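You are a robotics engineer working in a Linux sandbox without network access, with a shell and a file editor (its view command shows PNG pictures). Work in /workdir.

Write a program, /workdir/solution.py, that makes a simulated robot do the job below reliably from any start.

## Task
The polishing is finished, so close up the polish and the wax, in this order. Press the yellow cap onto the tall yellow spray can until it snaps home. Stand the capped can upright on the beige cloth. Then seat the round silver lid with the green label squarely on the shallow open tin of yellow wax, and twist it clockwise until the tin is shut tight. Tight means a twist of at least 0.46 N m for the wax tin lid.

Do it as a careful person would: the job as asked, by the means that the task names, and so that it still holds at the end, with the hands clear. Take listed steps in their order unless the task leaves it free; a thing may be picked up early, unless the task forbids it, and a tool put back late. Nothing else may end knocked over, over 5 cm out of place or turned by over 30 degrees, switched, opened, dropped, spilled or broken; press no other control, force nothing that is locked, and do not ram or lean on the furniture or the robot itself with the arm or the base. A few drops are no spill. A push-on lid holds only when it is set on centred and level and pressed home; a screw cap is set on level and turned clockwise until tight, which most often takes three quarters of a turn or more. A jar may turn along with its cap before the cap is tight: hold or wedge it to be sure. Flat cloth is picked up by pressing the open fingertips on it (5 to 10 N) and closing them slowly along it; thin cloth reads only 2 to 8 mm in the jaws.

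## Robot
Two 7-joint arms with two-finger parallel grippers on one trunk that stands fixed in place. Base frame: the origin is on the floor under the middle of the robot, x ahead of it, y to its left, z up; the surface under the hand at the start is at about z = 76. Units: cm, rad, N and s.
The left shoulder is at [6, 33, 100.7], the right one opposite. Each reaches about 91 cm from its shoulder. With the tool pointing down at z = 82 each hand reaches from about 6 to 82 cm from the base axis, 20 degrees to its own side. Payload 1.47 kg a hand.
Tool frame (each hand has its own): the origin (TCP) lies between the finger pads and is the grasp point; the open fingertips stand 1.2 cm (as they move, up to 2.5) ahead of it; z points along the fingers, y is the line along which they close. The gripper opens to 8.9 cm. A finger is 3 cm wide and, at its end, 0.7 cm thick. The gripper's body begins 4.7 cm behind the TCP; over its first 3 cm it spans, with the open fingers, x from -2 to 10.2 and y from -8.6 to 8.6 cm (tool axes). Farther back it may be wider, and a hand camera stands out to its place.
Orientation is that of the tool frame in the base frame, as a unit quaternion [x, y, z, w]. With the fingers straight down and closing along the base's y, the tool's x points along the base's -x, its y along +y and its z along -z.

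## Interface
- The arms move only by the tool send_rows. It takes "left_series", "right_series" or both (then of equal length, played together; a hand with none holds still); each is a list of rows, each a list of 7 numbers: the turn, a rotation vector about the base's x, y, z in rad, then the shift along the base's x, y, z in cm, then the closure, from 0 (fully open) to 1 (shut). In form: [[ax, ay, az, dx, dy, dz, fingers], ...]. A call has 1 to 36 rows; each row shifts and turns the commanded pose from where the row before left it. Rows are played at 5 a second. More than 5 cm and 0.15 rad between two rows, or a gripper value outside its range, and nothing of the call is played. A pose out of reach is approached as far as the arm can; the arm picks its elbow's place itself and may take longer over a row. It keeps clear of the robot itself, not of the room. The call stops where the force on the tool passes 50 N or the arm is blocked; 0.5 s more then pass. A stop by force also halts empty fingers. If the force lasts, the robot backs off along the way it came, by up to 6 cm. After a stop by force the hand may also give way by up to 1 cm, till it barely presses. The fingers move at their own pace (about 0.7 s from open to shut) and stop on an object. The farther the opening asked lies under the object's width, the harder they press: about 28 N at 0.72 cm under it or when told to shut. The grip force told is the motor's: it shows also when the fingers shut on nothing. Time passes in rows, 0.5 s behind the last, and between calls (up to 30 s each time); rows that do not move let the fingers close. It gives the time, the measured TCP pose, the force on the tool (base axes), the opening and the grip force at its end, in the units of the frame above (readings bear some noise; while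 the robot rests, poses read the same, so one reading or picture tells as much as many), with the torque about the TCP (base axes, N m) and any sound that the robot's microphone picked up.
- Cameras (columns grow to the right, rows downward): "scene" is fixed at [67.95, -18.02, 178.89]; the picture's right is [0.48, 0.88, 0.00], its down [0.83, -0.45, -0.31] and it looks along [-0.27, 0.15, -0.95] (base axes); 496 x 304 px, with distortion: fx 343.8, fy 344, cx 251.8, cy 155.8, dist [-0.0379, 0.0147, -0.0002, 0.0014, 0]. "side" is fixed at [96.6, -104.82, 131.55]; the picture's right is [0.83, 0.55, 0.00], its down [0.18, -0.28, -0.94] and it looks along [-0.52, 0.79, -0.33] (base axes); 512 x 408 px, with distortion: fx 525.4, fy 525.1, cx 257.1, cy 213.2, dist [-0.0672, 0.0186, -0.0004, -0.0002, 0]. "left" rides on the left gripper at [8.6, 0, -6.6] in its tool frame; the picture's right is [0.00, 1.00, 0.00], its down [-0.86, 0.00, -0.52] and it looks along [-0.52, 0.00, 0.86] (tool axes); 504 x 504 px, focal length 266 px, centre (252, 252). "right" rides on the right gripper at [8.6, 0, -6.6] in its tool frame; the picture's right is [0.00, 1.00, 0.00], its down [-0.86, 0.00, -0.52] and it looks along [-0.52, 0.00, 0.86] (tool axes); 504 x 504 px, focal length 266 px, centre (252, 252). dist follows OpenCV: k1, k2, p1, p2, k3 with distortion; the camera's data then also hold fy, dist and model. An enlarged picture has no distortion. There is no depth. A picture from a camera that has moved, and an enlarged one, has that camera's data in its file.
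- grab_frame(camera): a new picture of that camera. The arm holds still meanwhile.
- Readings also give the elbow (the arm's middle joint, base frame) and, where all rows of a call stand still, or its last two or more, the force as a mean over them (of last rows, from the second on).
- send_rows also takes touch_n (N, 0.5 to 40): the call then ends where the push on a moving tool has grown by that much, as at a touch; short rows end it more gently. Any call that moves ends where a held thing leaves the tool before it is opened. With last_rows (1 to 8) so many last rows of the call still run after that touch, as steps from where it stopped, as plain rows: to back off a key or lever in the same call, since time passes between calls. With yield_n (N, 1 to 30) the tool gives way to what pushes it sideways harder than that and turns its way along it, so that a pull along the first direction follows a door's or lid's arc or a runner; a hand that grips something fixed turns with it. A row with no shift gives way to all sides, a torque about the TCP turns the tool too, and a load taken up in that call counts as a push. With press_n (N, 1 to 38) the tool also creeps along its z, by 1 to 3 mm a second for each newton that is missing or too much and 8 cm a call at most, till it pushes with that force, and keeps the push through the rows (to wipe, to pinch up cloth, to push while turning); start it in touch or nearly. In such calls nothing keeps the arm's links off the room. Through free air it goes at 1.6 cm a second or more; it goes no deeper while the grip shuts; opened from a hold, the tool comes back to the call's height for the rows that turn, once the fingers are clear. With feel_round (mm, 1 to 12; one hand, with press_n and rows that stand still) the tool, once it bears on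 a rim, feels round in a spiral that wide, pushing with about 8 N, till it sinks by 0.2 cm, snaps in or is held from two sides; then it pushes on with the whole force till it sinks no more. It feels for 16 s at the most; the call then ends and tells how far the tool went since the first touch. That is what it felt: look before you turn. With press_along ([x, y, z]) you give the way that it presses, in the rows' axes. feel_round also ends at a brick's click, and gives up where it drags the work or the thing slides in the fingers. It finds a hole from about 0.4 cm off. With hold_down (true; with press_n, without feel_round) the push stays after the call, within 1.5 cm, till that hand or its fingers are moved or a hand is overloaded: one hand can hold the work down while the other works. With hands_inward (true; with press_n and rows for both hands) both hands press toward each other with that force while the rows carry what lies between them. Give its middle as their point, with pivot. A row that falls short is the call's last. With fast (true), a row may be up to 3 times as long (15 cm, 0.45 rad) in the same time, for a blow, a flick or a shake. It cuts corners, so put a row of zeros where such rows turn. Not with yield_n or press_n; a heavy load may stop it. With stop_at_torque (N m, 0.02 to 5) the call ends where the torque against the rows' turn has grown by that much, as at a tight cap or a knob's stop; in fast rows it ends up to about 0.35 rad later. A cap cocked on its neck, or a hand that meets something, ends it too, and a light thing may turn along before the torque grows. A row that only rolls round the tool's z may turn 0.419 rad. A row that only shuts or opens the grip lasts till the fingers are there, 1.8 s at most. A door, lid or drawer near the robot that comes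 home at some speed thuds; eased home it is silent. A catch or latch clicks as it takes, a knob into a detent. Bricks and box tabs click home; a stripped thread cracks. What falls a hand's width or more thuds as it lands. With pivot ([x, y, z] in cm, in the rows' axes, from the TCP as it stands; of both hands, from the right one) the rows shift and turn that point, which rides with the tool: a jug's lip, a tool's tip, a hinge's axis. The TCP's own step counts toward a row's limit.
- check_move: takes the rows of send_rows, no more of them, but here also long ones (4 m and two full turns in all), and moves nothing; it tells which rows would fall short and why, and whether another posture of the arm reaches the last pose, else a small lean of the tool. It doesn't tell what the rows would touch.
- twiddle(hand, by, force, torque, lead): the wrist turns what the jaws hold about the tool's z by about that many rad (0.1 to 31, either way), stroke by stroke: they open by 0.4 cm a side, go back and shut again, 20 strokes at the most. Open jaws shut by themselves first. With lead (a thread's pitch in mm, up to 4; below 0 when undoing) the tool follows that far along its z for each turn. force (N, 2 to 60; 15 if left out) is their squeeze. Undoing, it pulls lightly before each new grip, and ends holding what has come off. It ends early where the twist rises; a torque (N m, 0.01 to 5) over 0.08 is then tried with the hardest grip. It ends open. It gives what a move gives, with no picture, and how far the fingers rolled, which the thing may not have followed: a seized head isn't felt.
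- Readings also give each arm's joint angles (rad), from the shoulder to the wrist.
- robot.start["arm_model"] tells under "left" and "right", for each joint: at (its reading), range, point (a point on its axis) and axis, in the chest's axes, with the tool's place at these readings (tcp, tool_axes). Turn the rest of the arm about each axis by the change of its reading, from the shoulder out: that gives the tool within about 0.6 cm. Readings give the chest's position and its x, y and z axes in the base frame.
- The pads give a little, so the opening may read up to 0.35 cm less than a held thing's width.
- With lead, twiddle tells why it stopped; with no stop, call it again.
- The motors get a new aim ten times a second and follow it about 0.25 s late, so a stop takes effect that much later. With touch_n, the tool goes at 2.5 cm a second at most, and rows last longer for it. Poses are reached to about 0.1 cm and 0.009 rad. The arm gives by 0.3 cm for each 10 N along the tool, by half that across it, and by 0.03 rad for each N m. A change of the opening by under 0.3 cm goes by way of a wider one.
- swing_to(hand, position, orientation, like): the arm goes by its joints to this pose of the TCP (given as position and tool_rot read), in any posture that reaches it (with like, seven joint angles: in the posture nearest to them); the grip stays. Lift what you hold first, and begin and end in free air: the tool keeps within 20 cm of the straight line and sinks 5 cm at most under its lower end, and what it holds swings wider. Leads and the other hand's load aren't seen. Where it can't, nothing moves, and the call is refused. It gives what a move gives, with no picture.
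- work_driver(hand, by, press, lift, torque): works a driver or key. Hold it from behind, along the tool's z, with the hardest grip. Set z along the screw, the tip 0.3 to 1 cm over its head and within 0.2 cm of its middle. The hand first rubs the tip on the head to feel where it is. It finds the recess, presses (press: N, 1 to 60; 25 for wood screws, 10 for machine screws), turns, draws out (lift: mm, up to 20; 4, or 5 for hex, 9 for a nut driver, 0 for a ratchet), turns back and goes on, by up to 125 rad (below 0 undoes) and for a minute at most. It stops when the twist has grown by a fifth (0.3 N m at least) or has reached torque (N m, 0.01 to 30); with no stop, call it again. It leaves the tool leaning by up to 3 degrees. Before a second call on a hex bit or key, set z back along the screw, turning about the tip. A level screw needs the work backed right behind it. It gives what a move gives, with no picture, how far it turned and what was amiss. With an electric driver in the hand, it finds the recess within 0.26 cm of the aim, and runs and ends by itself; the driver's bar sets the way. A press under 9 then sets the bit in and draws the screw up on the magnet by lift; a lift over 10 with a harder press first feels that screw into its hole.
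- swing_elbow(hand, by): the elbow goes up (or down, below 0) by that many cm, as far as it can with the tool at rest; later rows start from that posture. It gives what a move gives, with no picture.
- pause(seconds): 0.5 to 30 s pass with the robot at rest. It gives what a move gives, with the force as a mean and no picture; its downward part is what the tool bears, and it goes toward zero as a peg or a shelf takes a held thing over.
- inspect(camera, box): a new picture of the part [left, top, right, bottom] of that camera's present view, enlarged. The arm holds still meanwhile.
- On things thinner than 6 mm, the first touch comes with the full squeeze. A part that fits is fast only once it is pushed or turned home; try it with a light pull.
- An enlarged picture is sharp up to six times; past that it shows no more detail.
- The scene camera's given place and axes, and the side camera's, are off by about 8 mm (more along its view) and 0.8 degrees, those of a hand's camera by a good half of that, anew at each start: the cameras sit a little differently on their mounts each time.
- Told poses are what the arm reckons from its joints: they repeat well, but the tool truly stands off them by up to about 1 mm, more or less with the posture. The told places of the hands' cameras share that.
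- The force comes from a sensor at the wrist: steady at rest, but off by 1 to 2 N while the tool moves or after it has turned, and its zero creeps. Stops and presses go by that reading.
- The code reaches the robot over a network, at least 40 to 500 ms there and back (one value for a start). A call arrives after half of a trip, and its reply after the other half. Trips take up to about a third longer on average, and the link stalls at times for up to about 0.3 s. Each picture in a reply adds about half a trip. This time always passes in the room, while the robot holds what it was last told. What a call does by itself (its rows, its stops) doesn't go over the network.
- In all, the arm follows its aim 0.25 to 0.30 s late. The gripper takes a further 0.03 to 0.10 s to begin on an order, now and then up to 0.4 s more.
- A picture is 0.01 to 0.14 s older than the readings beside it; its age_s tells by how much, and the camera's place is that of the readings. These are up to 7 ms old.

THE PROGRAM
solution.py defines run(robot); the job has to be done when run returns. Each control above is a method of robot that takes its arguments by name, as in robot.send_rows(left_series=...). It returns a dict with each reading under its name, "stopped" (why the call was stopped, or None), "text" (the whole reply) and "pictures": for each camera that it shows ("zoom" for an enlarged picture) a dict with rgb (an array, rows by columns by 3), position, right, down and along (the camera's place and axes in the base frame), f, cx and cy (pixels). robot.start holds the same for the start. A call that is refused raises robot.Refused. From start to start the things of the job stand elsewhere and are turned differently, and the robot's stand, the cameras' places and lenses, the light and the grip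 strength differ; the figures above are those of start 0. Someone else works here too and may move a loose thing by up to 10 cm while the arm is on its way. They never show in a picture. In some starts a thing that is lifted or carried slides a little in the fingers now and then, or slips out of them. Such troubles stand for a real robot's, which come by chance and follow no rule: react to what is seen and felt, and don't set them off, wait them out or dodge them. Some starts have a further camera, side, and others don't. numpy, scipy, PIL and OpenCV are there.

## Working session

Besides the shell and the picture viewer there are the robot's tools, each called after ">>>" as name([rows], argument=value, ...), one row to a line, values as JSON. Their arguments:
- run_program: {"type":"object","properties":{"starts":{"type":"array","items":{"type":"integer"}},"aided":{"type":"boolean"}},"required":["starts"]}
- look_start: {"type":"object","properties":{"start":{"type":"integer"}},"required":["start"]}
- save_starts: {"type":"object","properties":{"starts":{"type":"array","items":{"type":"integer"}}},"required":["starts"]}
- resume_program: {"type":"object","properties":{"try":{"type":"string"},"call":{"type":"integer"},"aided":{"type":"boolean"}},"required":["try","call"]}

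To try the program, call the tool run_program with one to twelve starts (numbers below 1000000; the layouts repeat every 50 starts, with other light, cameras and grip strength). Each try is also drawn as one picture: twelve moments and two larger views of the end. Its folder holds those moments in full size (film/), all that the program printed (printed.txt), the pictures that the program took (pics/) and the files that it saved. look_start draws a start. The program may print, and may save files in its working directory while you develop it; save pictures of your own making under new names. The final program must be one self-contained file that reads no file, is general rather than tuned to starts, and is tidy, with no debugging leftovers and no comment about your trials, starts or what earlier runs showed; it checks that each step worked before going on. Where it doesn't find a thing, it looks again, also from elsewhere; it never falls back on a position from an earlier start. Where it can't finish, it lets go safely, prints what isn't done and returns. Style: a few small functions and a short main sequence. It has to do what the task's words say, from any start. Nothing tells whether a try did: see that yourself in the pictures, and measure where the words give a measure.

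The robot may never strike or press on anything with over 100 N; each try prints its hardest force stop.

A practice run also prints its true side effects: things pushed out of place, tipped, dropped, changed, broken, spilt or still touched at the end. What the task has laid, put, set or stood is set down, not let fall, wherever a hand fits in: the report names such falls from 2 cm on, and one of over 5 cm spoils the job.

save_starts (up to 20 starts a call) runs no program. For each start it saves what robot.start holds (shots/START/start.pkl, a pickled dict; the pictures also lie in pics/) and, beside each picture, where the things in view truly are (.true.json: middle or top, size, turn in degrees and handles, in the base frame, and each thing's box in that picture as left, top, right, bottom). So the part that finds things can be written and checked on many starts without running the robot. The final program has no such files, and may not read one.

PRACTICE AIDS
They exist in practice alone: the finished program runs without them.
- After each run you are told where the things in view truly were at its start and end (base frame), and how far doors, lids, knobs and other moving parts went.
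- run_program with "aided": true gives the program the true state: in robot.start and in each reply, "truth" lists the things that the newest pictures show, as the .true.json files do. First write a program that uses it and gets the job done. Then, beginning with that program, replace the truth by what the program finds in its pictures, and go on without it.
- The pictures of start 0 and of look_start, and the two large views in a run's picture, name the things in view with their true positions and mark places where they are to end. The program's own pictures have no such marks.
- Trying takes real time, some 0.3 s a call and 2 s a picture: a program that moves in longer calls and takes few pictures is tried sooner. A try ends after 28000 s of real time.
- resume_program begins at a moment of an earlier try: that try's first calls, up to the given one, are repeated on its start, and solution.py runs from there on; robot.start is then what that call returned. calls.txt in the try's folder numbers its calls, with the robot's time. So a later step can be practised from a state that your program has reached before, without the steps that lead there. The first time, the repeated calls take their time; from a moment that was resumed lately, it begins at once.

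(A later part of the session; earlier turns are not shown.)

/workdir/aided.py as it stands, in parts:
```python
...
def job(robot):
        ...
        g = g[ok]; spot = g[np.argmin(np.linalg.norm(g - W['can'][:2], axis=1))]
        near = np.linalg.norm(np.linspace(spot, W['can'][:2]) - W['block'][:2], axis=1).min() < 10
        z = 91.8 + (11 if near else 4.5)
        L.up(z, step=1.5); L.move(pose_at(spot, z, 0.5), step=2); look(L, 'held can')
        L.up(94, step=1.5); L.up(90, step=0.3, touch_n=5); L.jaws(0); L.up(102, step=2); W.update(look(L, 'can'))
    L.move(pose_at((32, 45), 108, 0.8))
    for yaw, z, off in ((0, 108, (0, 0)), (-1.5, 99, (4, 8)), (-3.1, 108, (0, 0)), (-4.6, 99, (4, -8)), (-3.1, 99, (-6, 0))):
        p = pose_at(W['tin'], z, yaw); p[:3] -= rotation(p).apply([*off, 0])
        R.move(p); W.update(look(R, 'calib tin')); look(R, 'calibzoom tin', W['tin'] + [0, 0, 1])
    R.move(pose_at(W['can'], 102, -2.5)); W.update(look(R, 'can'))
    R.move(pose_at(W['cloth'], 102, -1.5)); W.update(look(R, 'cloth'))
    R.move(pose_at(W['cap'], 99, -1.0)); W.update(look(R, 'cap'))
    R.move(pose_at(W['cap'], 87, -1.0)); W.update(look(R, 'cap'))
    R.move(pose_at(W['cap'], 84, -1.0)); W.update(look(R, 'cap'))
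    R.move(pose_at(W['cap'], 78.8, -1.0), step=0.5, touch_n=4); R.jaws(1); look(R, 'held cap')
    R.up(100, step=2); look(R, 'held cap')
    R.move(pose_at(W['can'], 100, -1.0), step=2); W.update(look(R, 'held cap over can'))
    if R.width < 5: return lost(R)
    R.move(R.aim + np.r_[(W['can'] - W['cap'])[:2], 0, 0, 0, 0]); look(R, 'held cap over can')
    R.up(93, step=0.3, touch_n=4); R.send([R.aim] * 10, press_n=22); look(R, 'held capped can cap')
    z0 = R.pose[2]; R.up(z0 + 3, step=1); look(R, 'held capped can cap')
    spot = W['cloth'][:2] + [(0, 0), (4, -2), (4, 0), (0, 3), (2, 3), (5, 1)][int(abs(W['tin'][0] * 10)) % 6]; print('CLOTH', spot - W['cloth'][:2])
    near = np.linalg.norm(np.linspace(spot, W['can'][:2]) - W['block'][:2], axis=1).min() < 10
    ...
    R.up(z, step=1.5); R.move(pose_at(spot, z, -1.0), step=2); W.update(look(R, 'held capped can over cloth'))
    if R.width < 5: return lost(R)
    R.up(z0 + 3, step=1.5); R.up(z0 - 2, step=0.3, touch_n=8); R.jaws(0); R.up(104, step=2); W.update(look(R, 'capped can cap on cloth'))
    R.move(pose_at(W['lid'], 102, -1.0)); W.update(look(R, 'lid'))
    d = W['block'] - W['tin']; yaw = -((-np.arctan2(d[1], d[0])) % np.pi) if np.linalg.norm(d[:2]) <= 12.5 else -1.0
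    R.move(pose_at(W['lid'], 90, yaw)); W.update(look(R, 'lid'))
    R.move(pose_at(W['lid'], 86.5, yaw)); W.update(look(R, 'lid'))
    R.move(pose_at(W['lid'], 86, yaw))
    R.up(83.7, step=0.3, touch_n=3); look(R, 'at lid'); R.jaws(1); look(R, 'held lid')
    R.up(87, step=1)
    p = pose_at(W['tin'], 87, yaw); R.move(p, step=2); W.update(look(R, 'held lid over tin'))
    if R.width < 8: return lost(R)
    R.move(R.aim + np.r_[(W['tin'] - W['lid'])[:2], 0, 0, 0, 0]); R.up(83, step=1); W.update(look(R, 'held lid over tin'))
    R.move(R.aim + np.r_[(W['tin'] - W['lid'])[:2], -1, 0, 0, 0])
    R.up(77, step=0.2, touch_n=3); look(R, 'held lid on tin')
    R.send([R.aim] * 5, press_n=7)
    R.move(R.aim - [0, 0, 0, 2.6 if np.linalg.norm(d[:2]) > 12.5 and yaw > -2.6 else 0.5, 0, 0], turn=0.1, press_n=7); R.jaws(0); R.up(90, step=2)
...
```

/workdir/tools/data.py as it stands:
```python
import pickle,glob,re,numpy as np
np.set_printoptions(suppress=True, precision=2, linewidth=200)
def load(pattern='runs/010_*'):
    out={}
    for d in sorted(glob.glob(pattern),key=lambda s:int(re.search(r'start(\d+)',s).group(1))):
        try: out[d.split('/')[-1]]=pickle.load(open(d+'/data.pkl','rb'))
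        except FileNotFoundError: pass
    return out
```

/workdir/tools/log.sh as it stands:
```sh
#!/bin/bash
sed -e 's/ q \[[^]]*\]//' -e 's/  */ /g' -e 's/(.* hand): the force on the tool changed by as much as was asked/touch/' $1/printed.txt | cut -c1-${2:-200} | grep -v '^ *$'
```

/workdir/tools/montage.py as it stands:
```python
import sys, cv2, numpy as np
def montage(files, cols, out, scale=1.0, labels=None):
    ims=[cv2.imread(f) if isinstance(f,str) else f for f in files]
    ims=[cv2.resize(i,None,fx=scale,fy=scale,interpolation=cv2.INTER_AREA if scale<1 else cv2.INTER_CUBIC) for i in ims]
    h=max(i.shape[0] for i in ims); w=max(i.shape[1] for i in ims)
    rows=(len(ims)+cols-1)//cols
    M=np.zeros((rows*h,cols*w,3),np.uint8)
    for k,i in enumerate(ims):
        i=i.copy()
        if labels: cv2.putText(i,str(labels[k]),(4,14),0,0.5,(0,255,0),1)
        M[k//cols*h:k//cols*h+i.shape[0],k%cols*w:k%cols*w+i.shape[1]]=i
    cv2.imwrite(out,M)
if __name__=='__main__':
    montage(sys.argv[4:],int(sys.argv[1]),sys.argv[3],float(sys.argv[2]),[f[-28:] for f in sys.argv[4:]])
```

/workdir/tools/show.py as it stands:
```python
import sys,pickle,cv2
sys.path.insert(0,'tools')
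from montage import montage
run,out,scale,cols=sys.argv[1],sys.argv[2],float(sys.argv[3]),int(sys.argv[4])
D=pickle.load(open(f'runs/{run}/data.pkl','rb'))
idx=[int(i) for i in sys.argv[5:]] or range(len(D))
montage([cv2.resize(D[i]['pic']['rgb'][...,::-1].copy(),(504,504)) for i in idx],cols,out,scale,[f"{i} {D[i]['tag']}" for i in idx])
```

View /workdir/view/a.png

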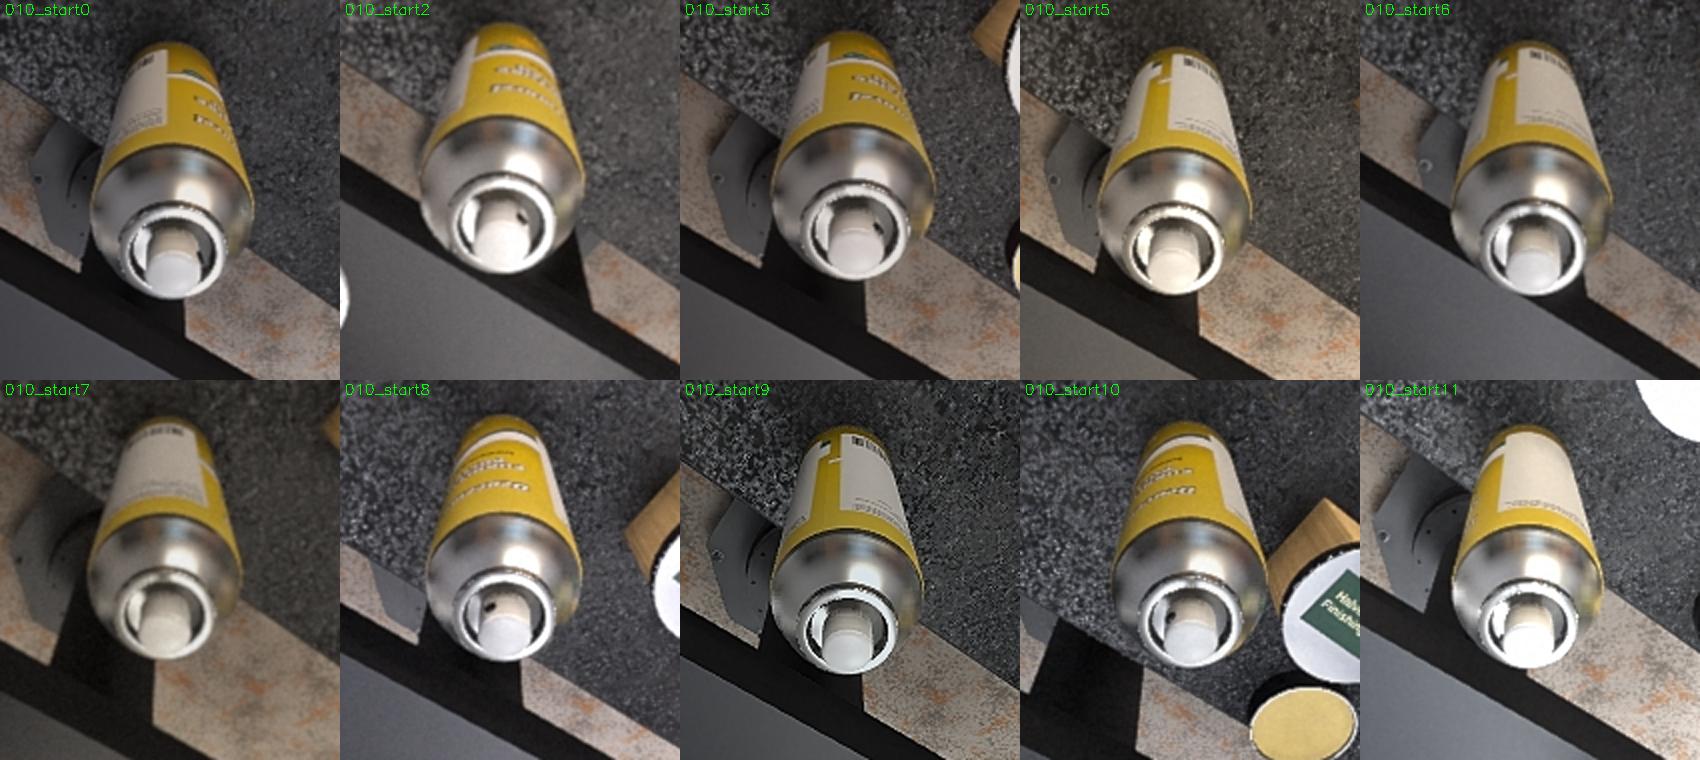

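```bash
cd /workdir && python3 -c "
import sys; sys.path.insert(0,'tools')
from data import *; from montage import montage
A=load()
ims=[];lab=[]
for k in ('010_start0','010_start7'):
    D=A[k]
    for d in [d for d in D if d['tag']=='calibzoom tin'][1:5]:
        ims.append(d['pic']['rgb'][50:460,50:460,::-1].copy()); lab.append(k)
montage(ims,4,'view/a.png',1.1,lab)
print({k:v for k,v in d['pic'].items() if k!='rgb'})
"
```

```text
{'position': array([ 58.25,  -9.41, 105.56]), 'right': array([ 0.04, -1.  ,  0.  ]), 'down': array([-0.85, -0.03,  0.52]), 'along': array([-0.52, -0.02, -0.85]), 'f': 1302.0, 'cx': 259.3, 'cy': 323.0, 'age_s': 0.022}
```

View /workdir/view/a.png

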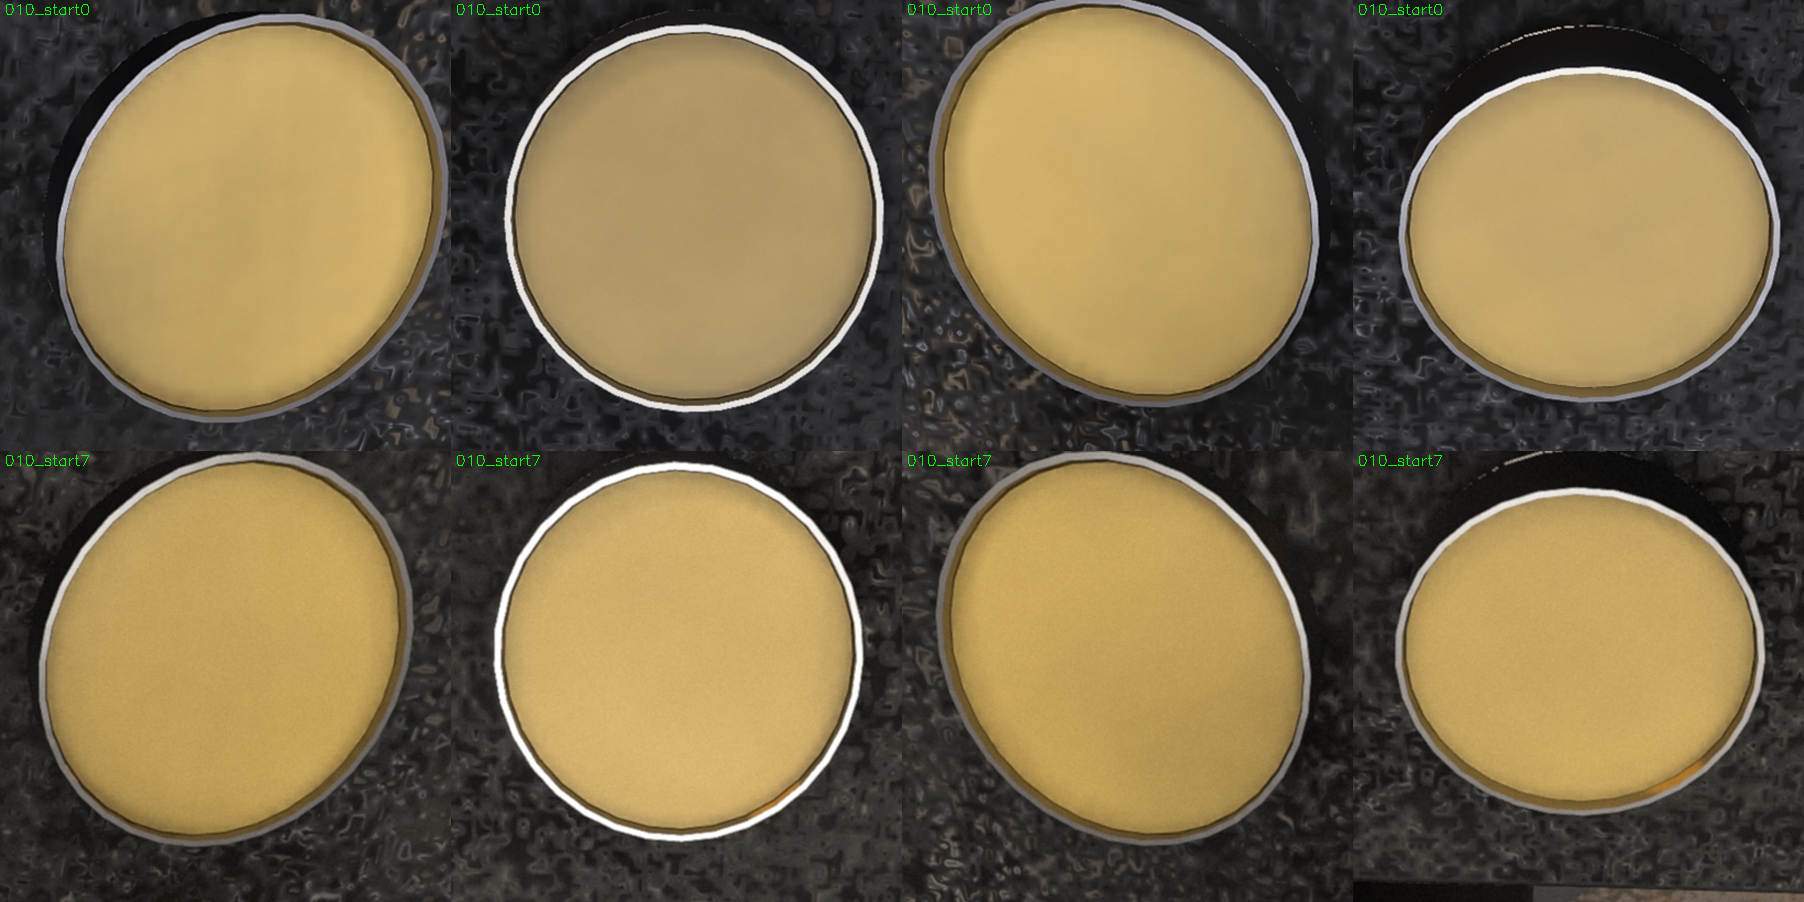

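```bash
cd /workdir && cat > tools/vis0.py <<'E'
import numpy as np, cv2
from scipy.ndimage import map_coordinates, gaussian_filter1d
from scipy.optimize import least_squares
from scipy.spatial.transform import Rotation as Rot
BENCH=76.0
class View:
    def __init__(s,p,mount):
        s.rgb=p['rgb'].astype(np.float32); s.mount=mount
        s.origin=np.array(p['position']); s.axes=np.array([p['right'],p['down'],p['along']]).T
        s.f=p['f']; s.c=np.array([p['cx'],p['cy']])-0.5
        r,g,b=np.moveaxis(s.rgb,2,0)
        s.yellow=(np.minimum(r,g)-b)/(np.maximum(r,g)+15)
        s.light=np.log(s.rgb.mean(2)+20)
    @property
    def eye(s): return s.origin+s.axes@s.mount[:3]
    def project(s,P):
        l=(P-s.eye)@s.axes@Rot.from_rotvec(s.mount[3:]).as_matrix()
        return l[...,:2]/np.maximum(l[...,2:],0.1)*s.f+s.c
def sample(img,uv):
    return map_coordinates(img,[uv[...,1],uv[...,0]],order=1,cval=np.nan)
def ring(r,z,n=72):
    a=np.arange(n)*2*np.pi/n
    return np.c_[r*np.cos(a),r*np.sin(a),np.full(n,z)]
def placed(P,st): return Rot.from_rotvec([st[3],st[4],0]).apply(P)+st[:3]
def outline(view,profile,st,n=90):
    P=np.vstack([ring(*q) for q in profile]); uv=view.project(placed(P,st))
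    k=cv2.convexHull(uv.astype(np.float32),returnPoints=False).ravel(); k=np.r_[k,k[0]]
    s=np.r_[0,np.cumsum(np.linalg.norm(np.diff(uv[k],axis=0),axis=1))]
    t=np.linspace(0,s[-1],n,endpoint=False)
    Q=np.array([np.interp(t,s,c) for c in P[k].T]).T
    return Q
def edges(view,img,Q,st,reach,signed=True):
    W=placed(Q,st); uv=view.project(W)
    t=np.roll(uv,-1,0)-np.roll(uv,1,0); t/=np.linalg.norm(t,axis=1)[:,None]
    nrm=np.c_[t[:,1],-t[:,0]]; nrm*=np.sign(np.sum(nrm*(uv-uv.mean(0))))
    scale=view.f/((W-view.eye)@view.axes[:,2])
    span=np.maximum(reach*scale,2.5)
    o=np.linspace(-1.5,1.5,61)
    pts=uv[:,None,None]+(span[:,None]*o)[:,:,None,None]*nrm[:,None,None]+(scale[:,None]*np.linspace(-.15,.15,5))[:,None,:,None]*t[:,None,None]
    prof=sample(img,pts).mean(2)
    g=-gaussian_filter1d(prof,3,order=1,axis=1)[:,10:-10]*7.5
    if not signed: g=np.abs(g)
    ok=~np.isnan(g).any(1); g=np.nan_to_num(g)
    k=g.argmax(1); st_=g.max(1)
    hit=uv+nrm*(span*o[10:-10][k])[:,None]
    return Q,hit,nrm/scale[:,None],st_*ok*(k>0)*(k<40)
E
cat > tools/t_cal.py <<'E'
import sys; sys.path.insert(0,'tools')
from data import *; from vis0 import *
A=load('runs/0[01][08]_*')
def calib(ds,R=3.82,z=78.2,free_r=False):
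    mount=np.zeros(6); V=[View(d['pic'],mount) for d in ds]
    c=np.array(ds[0]['truth']['tin']['centre'][:2])
    E=[]
    for v in V:
        st=np.r_[c,z,0,0]
        for reach in (1.5,0.6,0.25,0.12):
            Q=outline(v,[(R,0)],st); Q,hit,n,s=edges(v,v.yellow,Q,st,reach); ok=s>0.08
            f=lambda x:((v.project(placed(Q,np.r_[x,0,0]))-hit)*n).sum(1)[ok]
            st[:3]=least_squares(f,st[:3],loss='cauchy',f_scale=reach/5).x
        E.append((Q[ok],hit[ok],n[ok]))
    def res(x):
        mount[:]=x[2:8]; k=x[8] if free_r else 1
        return np.r_[np.concatenate([((v.project(Q*k+np.r_[x[:2],z])-h)*n).sum(1) for v,(Q,h,n) in zip(V,E)]), x[2:5]*0.3, x[5:8]*20]
    o=least_squares(res,np.r_[c,np.zeros(6),1],loss='soft_l1',f_scale=0.05)
    return o.x,c,o.fun[:-6].std(),sum(len(e[0]) for e in E)
if __name__=='__main__':
  M={}
  for k,D in A.items():
    for tag in ('calibzoom tin','calib tin'):
        ds=[d for d in D if d['tag']==tag]
        if not ds: continue
        x,c,sd,n=calib(ds,free_r=True)
        if 'zoom' in tag: M[k]=x[2:8]
        print(k,tag[:9],'err',x[:2]-c,'mount',x[2:5],np.degrees(x[5:8]),'R %.3f'%(x[8]*3.82),'sd %.3f'%sd,n)
  pickle.dump(M,open('view/mounts.pkl','wb'))
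E
time python3 tools/t_cal.py
```

```text
010_start0 calibzoom err [ 0.03 -0.11] mount [-0.17 -0.33  1.  ] [ 0.15 -0.1  -0.37] R 3.850 sd 0.010 450
010_start0 calib tin err [ 0.07 -0.1 ] mount [-0.01 -0.17  0.83] [ 0.33 -0.39 -0.46] R 3.875 sd 0.029 343
008_start1 calibzoom err [-0.04 -0.03] mount [-0.43  0.24 -0.23] [-0.29  0.22 -0.01] R 3.844 sd 0.011 429
008_start1 calib tin err [-0.03 -0.02] mount [-0.31  0.2  -0.3 ] [-0.4  -0.01 -0.07] R 3.842 sd 0.033 348
010_start2 calibzoom err [-0.08 -0.06] mount [0.05 0.17 1.07] [-0.27 -0.27 -0.06] R 3.848 sd 0.010 450
010_start2 calib tin err [-0.05 -0.05] mount [0.   0.27 0.92] [-0.22 -0.19  0.02] R 3.875 sd 0.017 243
010_start3 calibzoom err [ 0.1  -0.01] mount [-0.38  0.09  1.13] [0.14 0.01 0.36] R 3.851 sd 0.013 450
010_start3 calib tin err [0.11 0.  ] mount [-0.41  0.04  1.08] [0.03 0.08 0.37] R 3.845 sd 0.033 348
008_start4 calibzoom err [ 0.16 -0.07] mount [ 0.11  0.08 -0.65] [ 0.08 -0.29  0.13] R 3.857 sd 0.009 450
008_start4 calib tin err [ 0.15 -0.08] mount [ 0.1   0.12 -0.69] [ 0.11 -0.27  0.15] R 3.855 sd 0.024 445
010_start5 calibzoom err [0.   0.15] mount [ 0.29 -0.41 -0.02] [ 0.08  0.01 -0.07] R 3.859 sd 0.012 450
010_start5 calib tin err [-0.02  0.15] mount [ 0.33 -0.5  -0.08] [-0.14 -0.07 -0.07] R 3.860 sd 0.025 373
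010_start6 calibzoom err [-0.1   0.08] mount [-0.27 -0.41  0.79] [ 0.03  0.16 -0.04] R 3.846 sd 0.010 450
010_start6 calib tin err [-0.09  0.08] mount [-0.21 -0.36  0.66] [ 0.03  0.04 -0.06] R 3.863 sd 0.019 330
010_start7 calibzoom err [-0.06  0.09] mount [ 0.19 -0.   -0.1 ] [-0.52 -0.38  0.16] R 3.847 sd 0.010 450
010_start7 calib tin err [-0.04  0.1 ] mount [ 0.14  0.02 -0.15] [-0.5  -0.26  0.12] R 3.843 sd 0.032 265
010_start8 calibzoom err [-0.07 -0.06] mount [-0.21 -0.13  0.23] [-0.28  0.15  0.02] R 3.847 sd 0.010 450
010_start8 calib tin err [-0.07 -0.05] mount [-0.16 -0.16  0.18] [-0.35  0.07 -0.03] R 3.841 sd 0.035 371
010_start9 calibzoom err [ 0.01 -0.17] mount [ 0.01 -0.51 -0.05] [-0.36  0.07 -0.14] R 3.857 sd 0.008 450
010_start9 calib tin err [ 0.   -0.17] mount [-0.01 -0.49 -0.11] [-0.38  0.1  -0.11] R 3.855 sd 0.026 450
010_start10 calibzoom err [0.12 0.12] mount [-0.2  -0.16  0.4 ] [0.09 0.08 0.19] R 3.853 sd 0.013 450
010_start10 calib tin err [0.13 0.12] mount [-0.21 -0.1   0.35] [0.14 0.09 0.18] R 3.851 sd 0.042 399
010_start11 calibzoom err [-0.02 -0.12] mount [-0.08 -0.27 -0.45] [-0.21 -0.09  0.12] R 3.860 sd 0.009 450
010_start11 calib tin err [-0.03 -0.12] mount [-0.09 -0.29 -0.44] [-0.24 -0.06  0.13] R 3.842 sd 0.026 447
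real	0m3.333s
user	0m2.985s
sys	0m0.344s
```

```bash
cd /workdir && cat > tools/t_fit.py <<'E'
import sys; sys.path.insert(0,'tools')
from data import *; from vis0 import *; from montage import montage
import t_cal
A=t_cal.A
M={k:t_cal.calib([d for d in D if d['tag']=='calibzoom tin'],R=3.852) for k,D in A.items()}
pickle.dump({k:(m[0][2:8],m[0][:2]-m[1]) for k,m in M.items()},open('view/mounts.pkl','wb'))
DOWN=Rot.from_quat([0,1,0,0])
def rotation(p): return Rot.from_euler('ZYX',p[3:])*DOWN
CAP=[(2.85,-2.6),(2.85,2.2),(2.75,2.5),(2.45,2.6)]
LID=[(4.28,0.55)]
def fit(v,prof,st,img,signed,free,thr):
    st=st.copy()
    for reach in (0.8,0.4,0.2,0.12):
        Q=outline(v,prof,st); Q,hit,n,s=edges(v,img,Q,st,reach,signed); ok=s>thr
        def f(x):
            s2=st.copy(); s2[free]=x
            return ((v.project(placed(Q,s2))-hit)*n).sum(1)[ok]
        o=least_squares(f,st[free],loss='cauchy',f_scale=reach/5); st[free]=o.x
    im=v.rgb[...,::-1].astype(np.uint8).copy(); im=cv2.resize(im,None,fx=2,fy=2)
    uv=v.project(placed(Q,st))
    for p in uv: cv2.circle(im,tuple(int(round(2*x+.5)) for x in p),1,(0,0,255),-1)
    for p in hit[ok]: cv2.circle(im,tuple(int(round(2*x+.5)) for x in p),1,(0,255,0),-1)
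    lo=np.maximum((uv.min(0)*2-20).astype(int),0); hi=(uv.max(0)*2+20).astype(int)
    im=im[lo[1]:hi[1],lo[0]:hi[0]]; k=360/max(im.shape)
    return st,(np.abs(o.fun)<0.06).sum()/len(Q),cv2.resize(im,None,fx=k,fy=k)
ims=[]
for k,D in A.items():
    m=M[k][0][2:8]; off=M[k][0][:2]-M[k][1]; line=k
    for tag,name,i in (('cap','cap',-1),('held cap','cap',-1),('lid','lid',-1),('held lid','lid',0)):
        ds=[d for d in D if d['tag']==tag]
        if not ds: continue
        d=ds[i]; v=View(d['pic'],m); c=np.array(d['truth'][name]['centre'])+np.r_[off,0]
        st,sup,im=fit(v,CAP if name=='cap' else LID,np.r_[c,0,0],v.yellow if name=='cap' else v.light,name=='cap',[0,1,2],0.08)
        line+=f" | {tag} {st[:3]-c} {sup:.2f}"+(f" y={rotation(d['pose']).inv().apply(st[:3]-d['pose'][:3])[1]:.2f}" if 'held' in tag else '')
        if k in ('010_start0','010_start8'): ims.append(im)
    print(line)
montage(ims,4,'view/a.png')
E
python3 tools/t_fit.py
```

```text
010_start0 | cap [ 0.05 -0.11 -0.32] 0.82 | held cap [ 0.06 -0.19 -0.23] 0.54 y=-0.01 | lid [-0.04 -0.26 -0.41] 0.89 | held lid [-0.06 -0.23 -0.4 ] 0.92 y=0.04
008_start1 | cap [ 0.01 -0.05 -0.33] 0.80 | held cap [-0.25  0.07 -0.1 ] 0.43 y=-0.19 | lid [ 0.21  0.02 -0.42] 0.88 | held lid [ 0.25  0.05 -0.46] 0.91 y=0.06
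010_start2 | cap [ 0.03 -0.11 -0.35] 0.84 | held cap [-0.4   0.19  0.27] 0.38 y=-0.29 | lid [ 0.03 -0.14 -0.38] 0.99 | held lid [ 0.04 -0.14 -0.4 ] 0.86 y=-0.19
010_start3 | cap [ 0.03  0.03 -0.35] 0.84 | held cap [-0.02  0.04 -0.29] 0.52 y=0.08 | lid [ 0.1  -0.06 -0.41] 1.00 | held lid [ 0.04 -0.07 -0.4 ] 0.90 y=0.10
008_start4 | cap [ 0.07 -0.04 -0.38] 0.87 | held cap [ 0.07 -0.17 -0.47] 0.42 y=0.10 | lid [ 0.01 -0.25 -0.5 ] 0.93 | held lid [-0.01 -0.23 -0.49] 1.00 y=0.11
010_start5 | cap [ 0.05 -0.13 -0.32] 0.76 | held cap [-0.01 -0.18 -0.3 ] 0.46 y=0.01 | lid [ 0.12 -0.22 -0.43] 0.98 | held lid [ 0.07 -0.28 -0.44] 0.96 y=0.06
010_start6 | cap [ 0.03 -0.09 -0.37] 0.80 | held cap [-0.24  0.07  0.03] 0.39 y=-0.20 | lid [ 0.1  -0.22 -0.45] 0.93 | held lid [ 0.1  -0.16 -0.41] 0.84 y=-0.08
010_start7 | cap [ 0.05  0.01 -0.29] 0.80 | held cap [ 0.14 -0.12 -0.47] 0.41 y=0.02 | lid [ 0.09 -0.13 -0.4 ] 1.00 | held lid [ 0.14 -0.07 -0.39] 0.91 y=0.04
010_start8 | cap [ 0.1  -0.07 -0.4 ] 0.87 | held cap [ 0.07 -0.09 -0.46] 0.42 y=-0.13 | lid [-0.09 -0.18 -0.48] 0.87 | held lid [-0.01 -0.26 -0.48] 0.98 y=-0.02
010_start9 | cap [ 0.04 -0.08 -0.4 ] 0.90 | held cap [-0.24  0.2   0.38] 0.42 y=-0.20 | lid [ 0.22 -0.27 -0.56] 1.00 | held lid [ 0.17 -0.29 -0.46] 0.98 y=-0.07
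010_start10 | cap [ 0.   -0.04 -0.35] 0.83 | held cap [-0.28  0.19  0.28] 0.40 y=0.01 | lid [ 0.08 -0.14 -0.46] 1.00 | held lid [ 0.1  -0.08 -0.42] 0.86 y=0.18
010_start11 | cap [ 0.03 -0.11 -0.28] 0.80 | held cap [ 0.07 -0.23 -0.44] 0.37 y=-0.09
```

View /workdir/view/a.png

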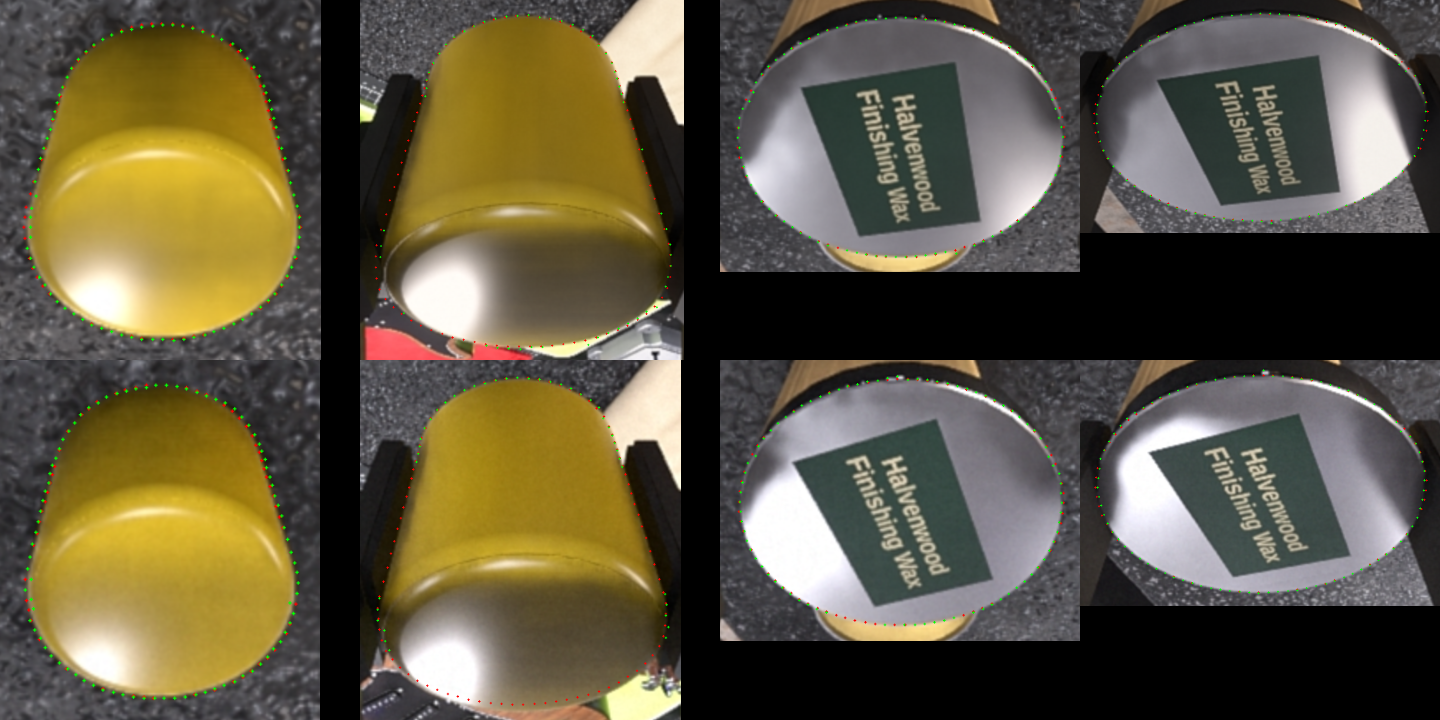

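```bash
cd /workdir && cat > tools/t_shape.py <<'E'
import sys; sys.path.insert(0,'tools')
from data import *; from vis0 import *; from montage import montage
A=load('runs/0[01][08]_*'); M=pickle.load(open('view/mounts.pkl','rb'))
# unwrapped average picture around a ring: angle (relative to the eye) x radius
def unwrap(v,c,z,rs):
    a0=np.arctan2(*(v.eye-c)[1::-1]); a=a0+np.linspace(-np.pi,np.pi,240)
    P=np.stack([c[0]+rs[:,None]*np.cos(a),c[1]+rs[:,None]*np.sin(a),np.full((len(rs),240),z)],-1)
    uv=v.project(P).astype(np.float32); return cv2.remap(v.rgb,uv[...,0],uv[...,1],1)
def section(v,c,zs,ys,ahead=0):
    u=(v.eye-c)*[1,1,0]; u/=np.linalg.norm(u); w=np.cross([0,0,1],u)
    P=c*[1,1,0]+ahead*u+zs[:,None,None]*np.array([0,0,1])+ys[None,:,None]*w
    uv=v.project(P).astype(np.float32); return cv2.remap(v.rgb,uv[...,0],uv[...,1],1)
def gedges(v,Q,st,reach):
    W=placed(Q,st); uv=v.project(W)
    t=np.gradient(uv,axis=0); t/=np.linalg.norm(t,axis=1)[:,None]; nrm=np.c_[t[:,1],-t[:,0]]
    scale=v.f/((W-v.eye)@v.axes[:,2]); span=np.maximum(reach*scale,2.5); o=np.linspace(-1.5,1.5,61)
    pts=uv[:,None,None]+(span[:,None]*o)[:,:,None,None]*nrm[:,None,None]+(scale[:,None]*np.linspace(-.15,.15,5))[:,None,:,None]*t[:,None,None]
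    g=np.sqrt(sum(gaussian_filter1d(sample(np.log(v.rgb[...,i]+30),pts).mean(2),3,order=1,axis=1)[:,10:-10]**2 for i in range(3)))*7.5
    g=np.nan_to_num(g); k=g.argmax(1)
    return uv+nrm*(span*o[10:-10][k])[:,None],nrm/scale[:,None],(g.max(1)>0.2)&(k>0)&(k<40)
def arcfit(name,tags,r,z,a_lo,a_hi,reach=(0.3,0.15,0.1)):
    for re_ in reach:
        E=[]
        for k,D in A.items():
            m,off=M[k]
            for d in D:
                if d['tag'] in tags and d['hand']=='right' and name in d['truth'] and d['truth'][name]['tilt']==0:
                    v=View(d['pic'],m); c=np.array(d['truth'][name]['centre'])+np.r_[off,0]
                    a=np.arctan2(*(v.eye-c)[1::-1])+np.radians(np.linspace(a_lo,a_hi,30)); U=np.c_[np.cos(a),np.sin(a),0*a]
                    h,n,ok=gedges(v,U*r+[0,0,z],np.r_[c,0,0],re_); E.append((v,c,U[ok],h[ok],n[ok]))
        o=least_squares(lambda x:np.concatenate([((v.project(c+U*x[0]+[0,0,x[1]])-h)*n).sum(1) for v,c,U,h,n in E]),[r,z],loss='cauchy',f_scale=0.06)
        r,z=o.x
    print(name,a_lo,a_hi,'r %.2f z %.2f'%(r,z),'mad %.3f'%np.median(np.abs(o.fun)),len(o.fun)/len(E)/30,len(E))
L=('lid','at lid','held lid','lid on tin')
arcfit('lid',L,4.15,0.55,-90,90); arcfit('lid',L,4.15,0.55,90,270); arcfit('lid',L,4.15,0.55,-180,180); arcfit('lid',L,4.3,-0.55,-50,50)
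C=('cap','held cap')
arcfit('cap',C,2.8,-2.6,-65,65); arcfit('cap',('cap','capped can cap on cloth'),2.7,2.4,85,275)
K=('can','held cap over can')
arcfit('can',K,2.8,6.6,-60,60); arcfit('can',K,2.8,-9.5,-60,60); arcfit('can',('can',),1.65,8.9,100,260)
E
python3 tools/t_shape.py; python3 tools/show.py 010_start3 view/a.png 1 3 28 30 33 39 40 42
```

```text
lid -90 90 r 4.17 z 0.27 mad 0.032 0.9682051282051282 65
lid 90 270 r 4.15 z 0.34 mad 0.030 0.9369230769230769 65
lid -180 180 r 4.17 z 0.31 mad 0.031 0.9487179487179487 65
lid -50 50 r 4.01 z -1.00 mad 0.043 0.8835897435897436 65
cap -65 65 r 2.83 z -2.69 mad 0.029 0.9147435897435898 52
cap 85 275 r 2.74 z 2.14 mad 0.025 0.9983739837398374 41
can -60 60 r 2.83 z 6.81 mad 0.049 0.92 35
can -60 60 r 2.34 z -12.60 mad 0.070 0.7752380952380952 35
can 100 260 r 1.60 z 8.45 mad 0.042 0.9472222222222223 12
```

View /workdir/view/a.png

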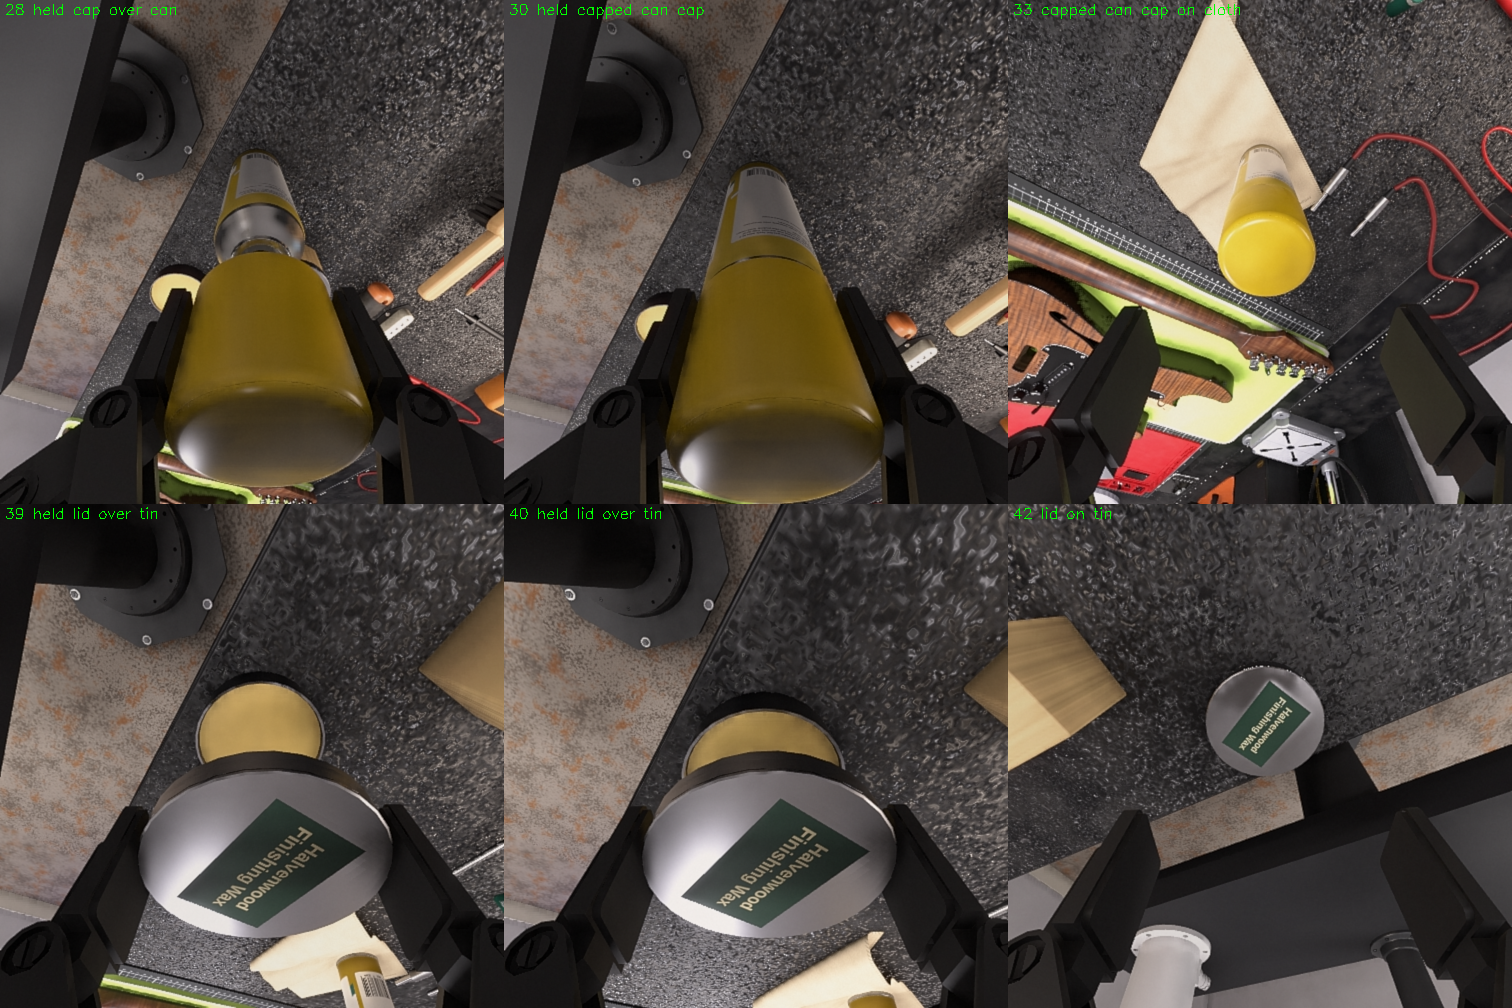

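```bash
cd /workdir && for s in 6 9; do echo == $s; bash tools/log.sh runs/010_start$s 130 | grep -A3 'look held lid on tin' ; bash tools/log.sh runs/010_start$s 130 | grep -e TZ -e 'held lid over'; done; python3 - <<'E'
import pickle,json,glob,numpy as np
for s in range(20):
    S=pickle.load(open(f'shots/{s}/start.pkl','rb')); T={}
    for f in glob.glob(f'shots/{s}/pics/*.true.json'):
        for t in json.load(open(f))['things']: T[t['name']]=t
    print(s,np.round(S['left_position']),np.round(S['right_position']),np.round(S['left_joint angles'][6],1),np.round(S['right_joint angles'][6],1),'block',T['maple test block']['yaw'],'cloth',T['polishing cloth']['size'],T['polishing cloth'].get('yaw'))
print(T['polishing cloth'])
print([j['range'] for j in S['arm_model']['left']['joints']] if 'joints' in S['arm_model']['left'] else S['arm_model']['left'].keys())
E
cat > tools/t_free.py <<'E'
import sys; sys.path.insert(0,'tools')
from data import *; from vis0 import *; from montage import montage
A=load(); ims=[]
g=np.mgrid[15:80:0.5,-40:55:0.5]; P=np.stack([g[0],g[1],0*g[0]+76],-1)
for k,D in list(A.items())[:9]:
    d=D[2]; v=View(d['pic'],np.zeros(6)); uv=v.project(P).astype(np.float32)
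    o=cv2.remap(cv2.GaussianBlur(v.rgb,(0,0),1.5),uv[...,0],uv[...,1],1)
    l=np.log(cv2.GaussianBlur(o,(0,0),1.2)+10); med=np.median(l[40:80].reshape(-1,3),axis=0); l-=med
    warm=l[...,0]-l[...,2]; li=l.mean(2)
    ims+= [o[...,::-1].astype(np.uint8), cv2.applyColorMap(np.clip(128+warm*400,0,255).astype(np.uint8),2), cv2.applyColorMap(np.clip(128+li*128,0,255).astype(np.uint8),2)]
montage(ims,9,'view/a.png',1)
E
python3 tools/t_free.py
```

```text
== 6
 look held lid on tin tin [44.6, 2.1, 77.1] 0 lid [44.5, 2.2, 78.5] 4
r 130.3 [44.56 2.16 78.35 -1.17 0. 0.01] f [-2.7 -2.8 7.9] tz -0.02 w 8.48 26.5
r 131.9 [44.62 2.08 78.22 -1.67 0. 0. ] f [-2.8 -2. 6.4] tz 0.07 w 8.32 22.8
r 133.4 [44.61 2.07 78.22 -1.67 0. 0. ] f [-0.3 -0.1 0.2] tz 0.0 w 8.88 0.0
 look held lid over tin tin [44.6, 2.1, 77.1] 0 lid [44.7, 2.1, 86.9] 0
 look held lid over tin tin [44.6, 2.1, 77.1] 0 lid [44.6, 2.1, 82.9] 0
 TZ -0.07 tin -90.0 lid -111.0 [77.7, 78.8]
 TZ -0.04 tin -90.0 lid -111.0 [77.7, 78.8]
 TZ -0.03 tin -90.0 lid -111.0 [77.7, 78.8]
 TZ -0.03 tin -90.0 lid -111.0 [77.7, 78.8]
 TZ -0.12 tin -89.0 lid -111.0 [77.7, 78.8]
 TZ 0.03 tin -90.0 lid -114.0 [77.7, 78.8]
 TZ 0.03 tin -90.0 lid -119.0 [77.7, 78.8]
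 TZ -0.01 tin -90.0 lid -126.0 [77.7, 78.8]
 TZ 0.06 tin -90.0 lid -132.0 [77.7, 78.8]
 TZ 0.03 tin -90.0 lid -139.0 [77.7, 78.8]
 TZ 0.0 tin -90.0 lid -145.0 [77.7, 78.8]
 TZ 0.02 tin -90.0 lid -152.0 [77.6, 78.8]
 TZ -0.06 tin -90.0 lid -152.0 [77.7, 78.8]
 TZ -0.05 tin -90.0 lid -152.0 [77.7, 78.8]
 TZ -0.07 tin -90.0 lid -152.0 [77.7, 78.8]
== 9
 look held lid on tin tin [37.0, -6.8, 77.1] 0 lid [37.1, -6.8, 78.7] 2
r 120.9 [37.07 -6.7 78.45 -1. -0. 0.01] f [-3.6 0.7 7.8] tz -0.01 w 8.56 28.0
r 126.8 [37.27 -6.83 78.29 -3.6 0. 0. ] f [ 2.7 -1.3 5.8] tz 0.07 w 8.56 28.0
r 128.2 [37.25 -6.84 78.28 -3.6 0. 0.01] f [1.2 1.1 1. ] tz 0.0 w 8.87 0.1
 look held lid over tin tin [37.0, -6.8, 77.1] 0 lid [37.0, -6.8, 86.8] 0
 look held lid over tin tin [37.0, -6.8, 77.1] 0 lid [36.9, -6.8, 82.8] 0
 TZ 0.23 tin -17.0 lid 121.0 [77.6, 78.7]
 TZ 0.1 tin -17.0 lid 121.0 [77.6, 78.7]
 TZ 0.14 tin -17.0 lid 121.0 [77.6, 78.7]
 TZ 0.11 tin -17.0 lid 121.0 [77.6, 78.7]
 TZ -0.05 tin -16.0 lid 122.0 [77.5, 78.7]
 TZ 0.17 tin -16.0 lid 120.0 [77.5, 78.7]
 TZ 0.16 tin -16.0 lid 115.0 [77.5, 78.7]
 TZ 0.22 tin -16.0 lid 110.0 [77.5, 78.7]
 TZ 0.32 tin -17.0 lid 106.0 [77.5, 78.7]
 TZ 0.47 tin -17.0 lid 102.0 [77.5, 78.7]
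 TZ 0.54 tin -18.0 lid 98.0 [77.5, 78.7]
 TZ 0.75 tin -19.0 lid 94.0 [77.5, 78.6]
 TZ 0.06 tin -19.0 lid 93.0 [77.6, 78.7]
 TZ -0.0 tin -19.0 lid 93.0 [77.6, 78.7]
 TZ 0.04 tin -19.0 lid 93.0 [77.6, 78.7]Traceback (most recent call last):
  File "<stdin>", line 6, in <module>
KeyError: 'size'
```

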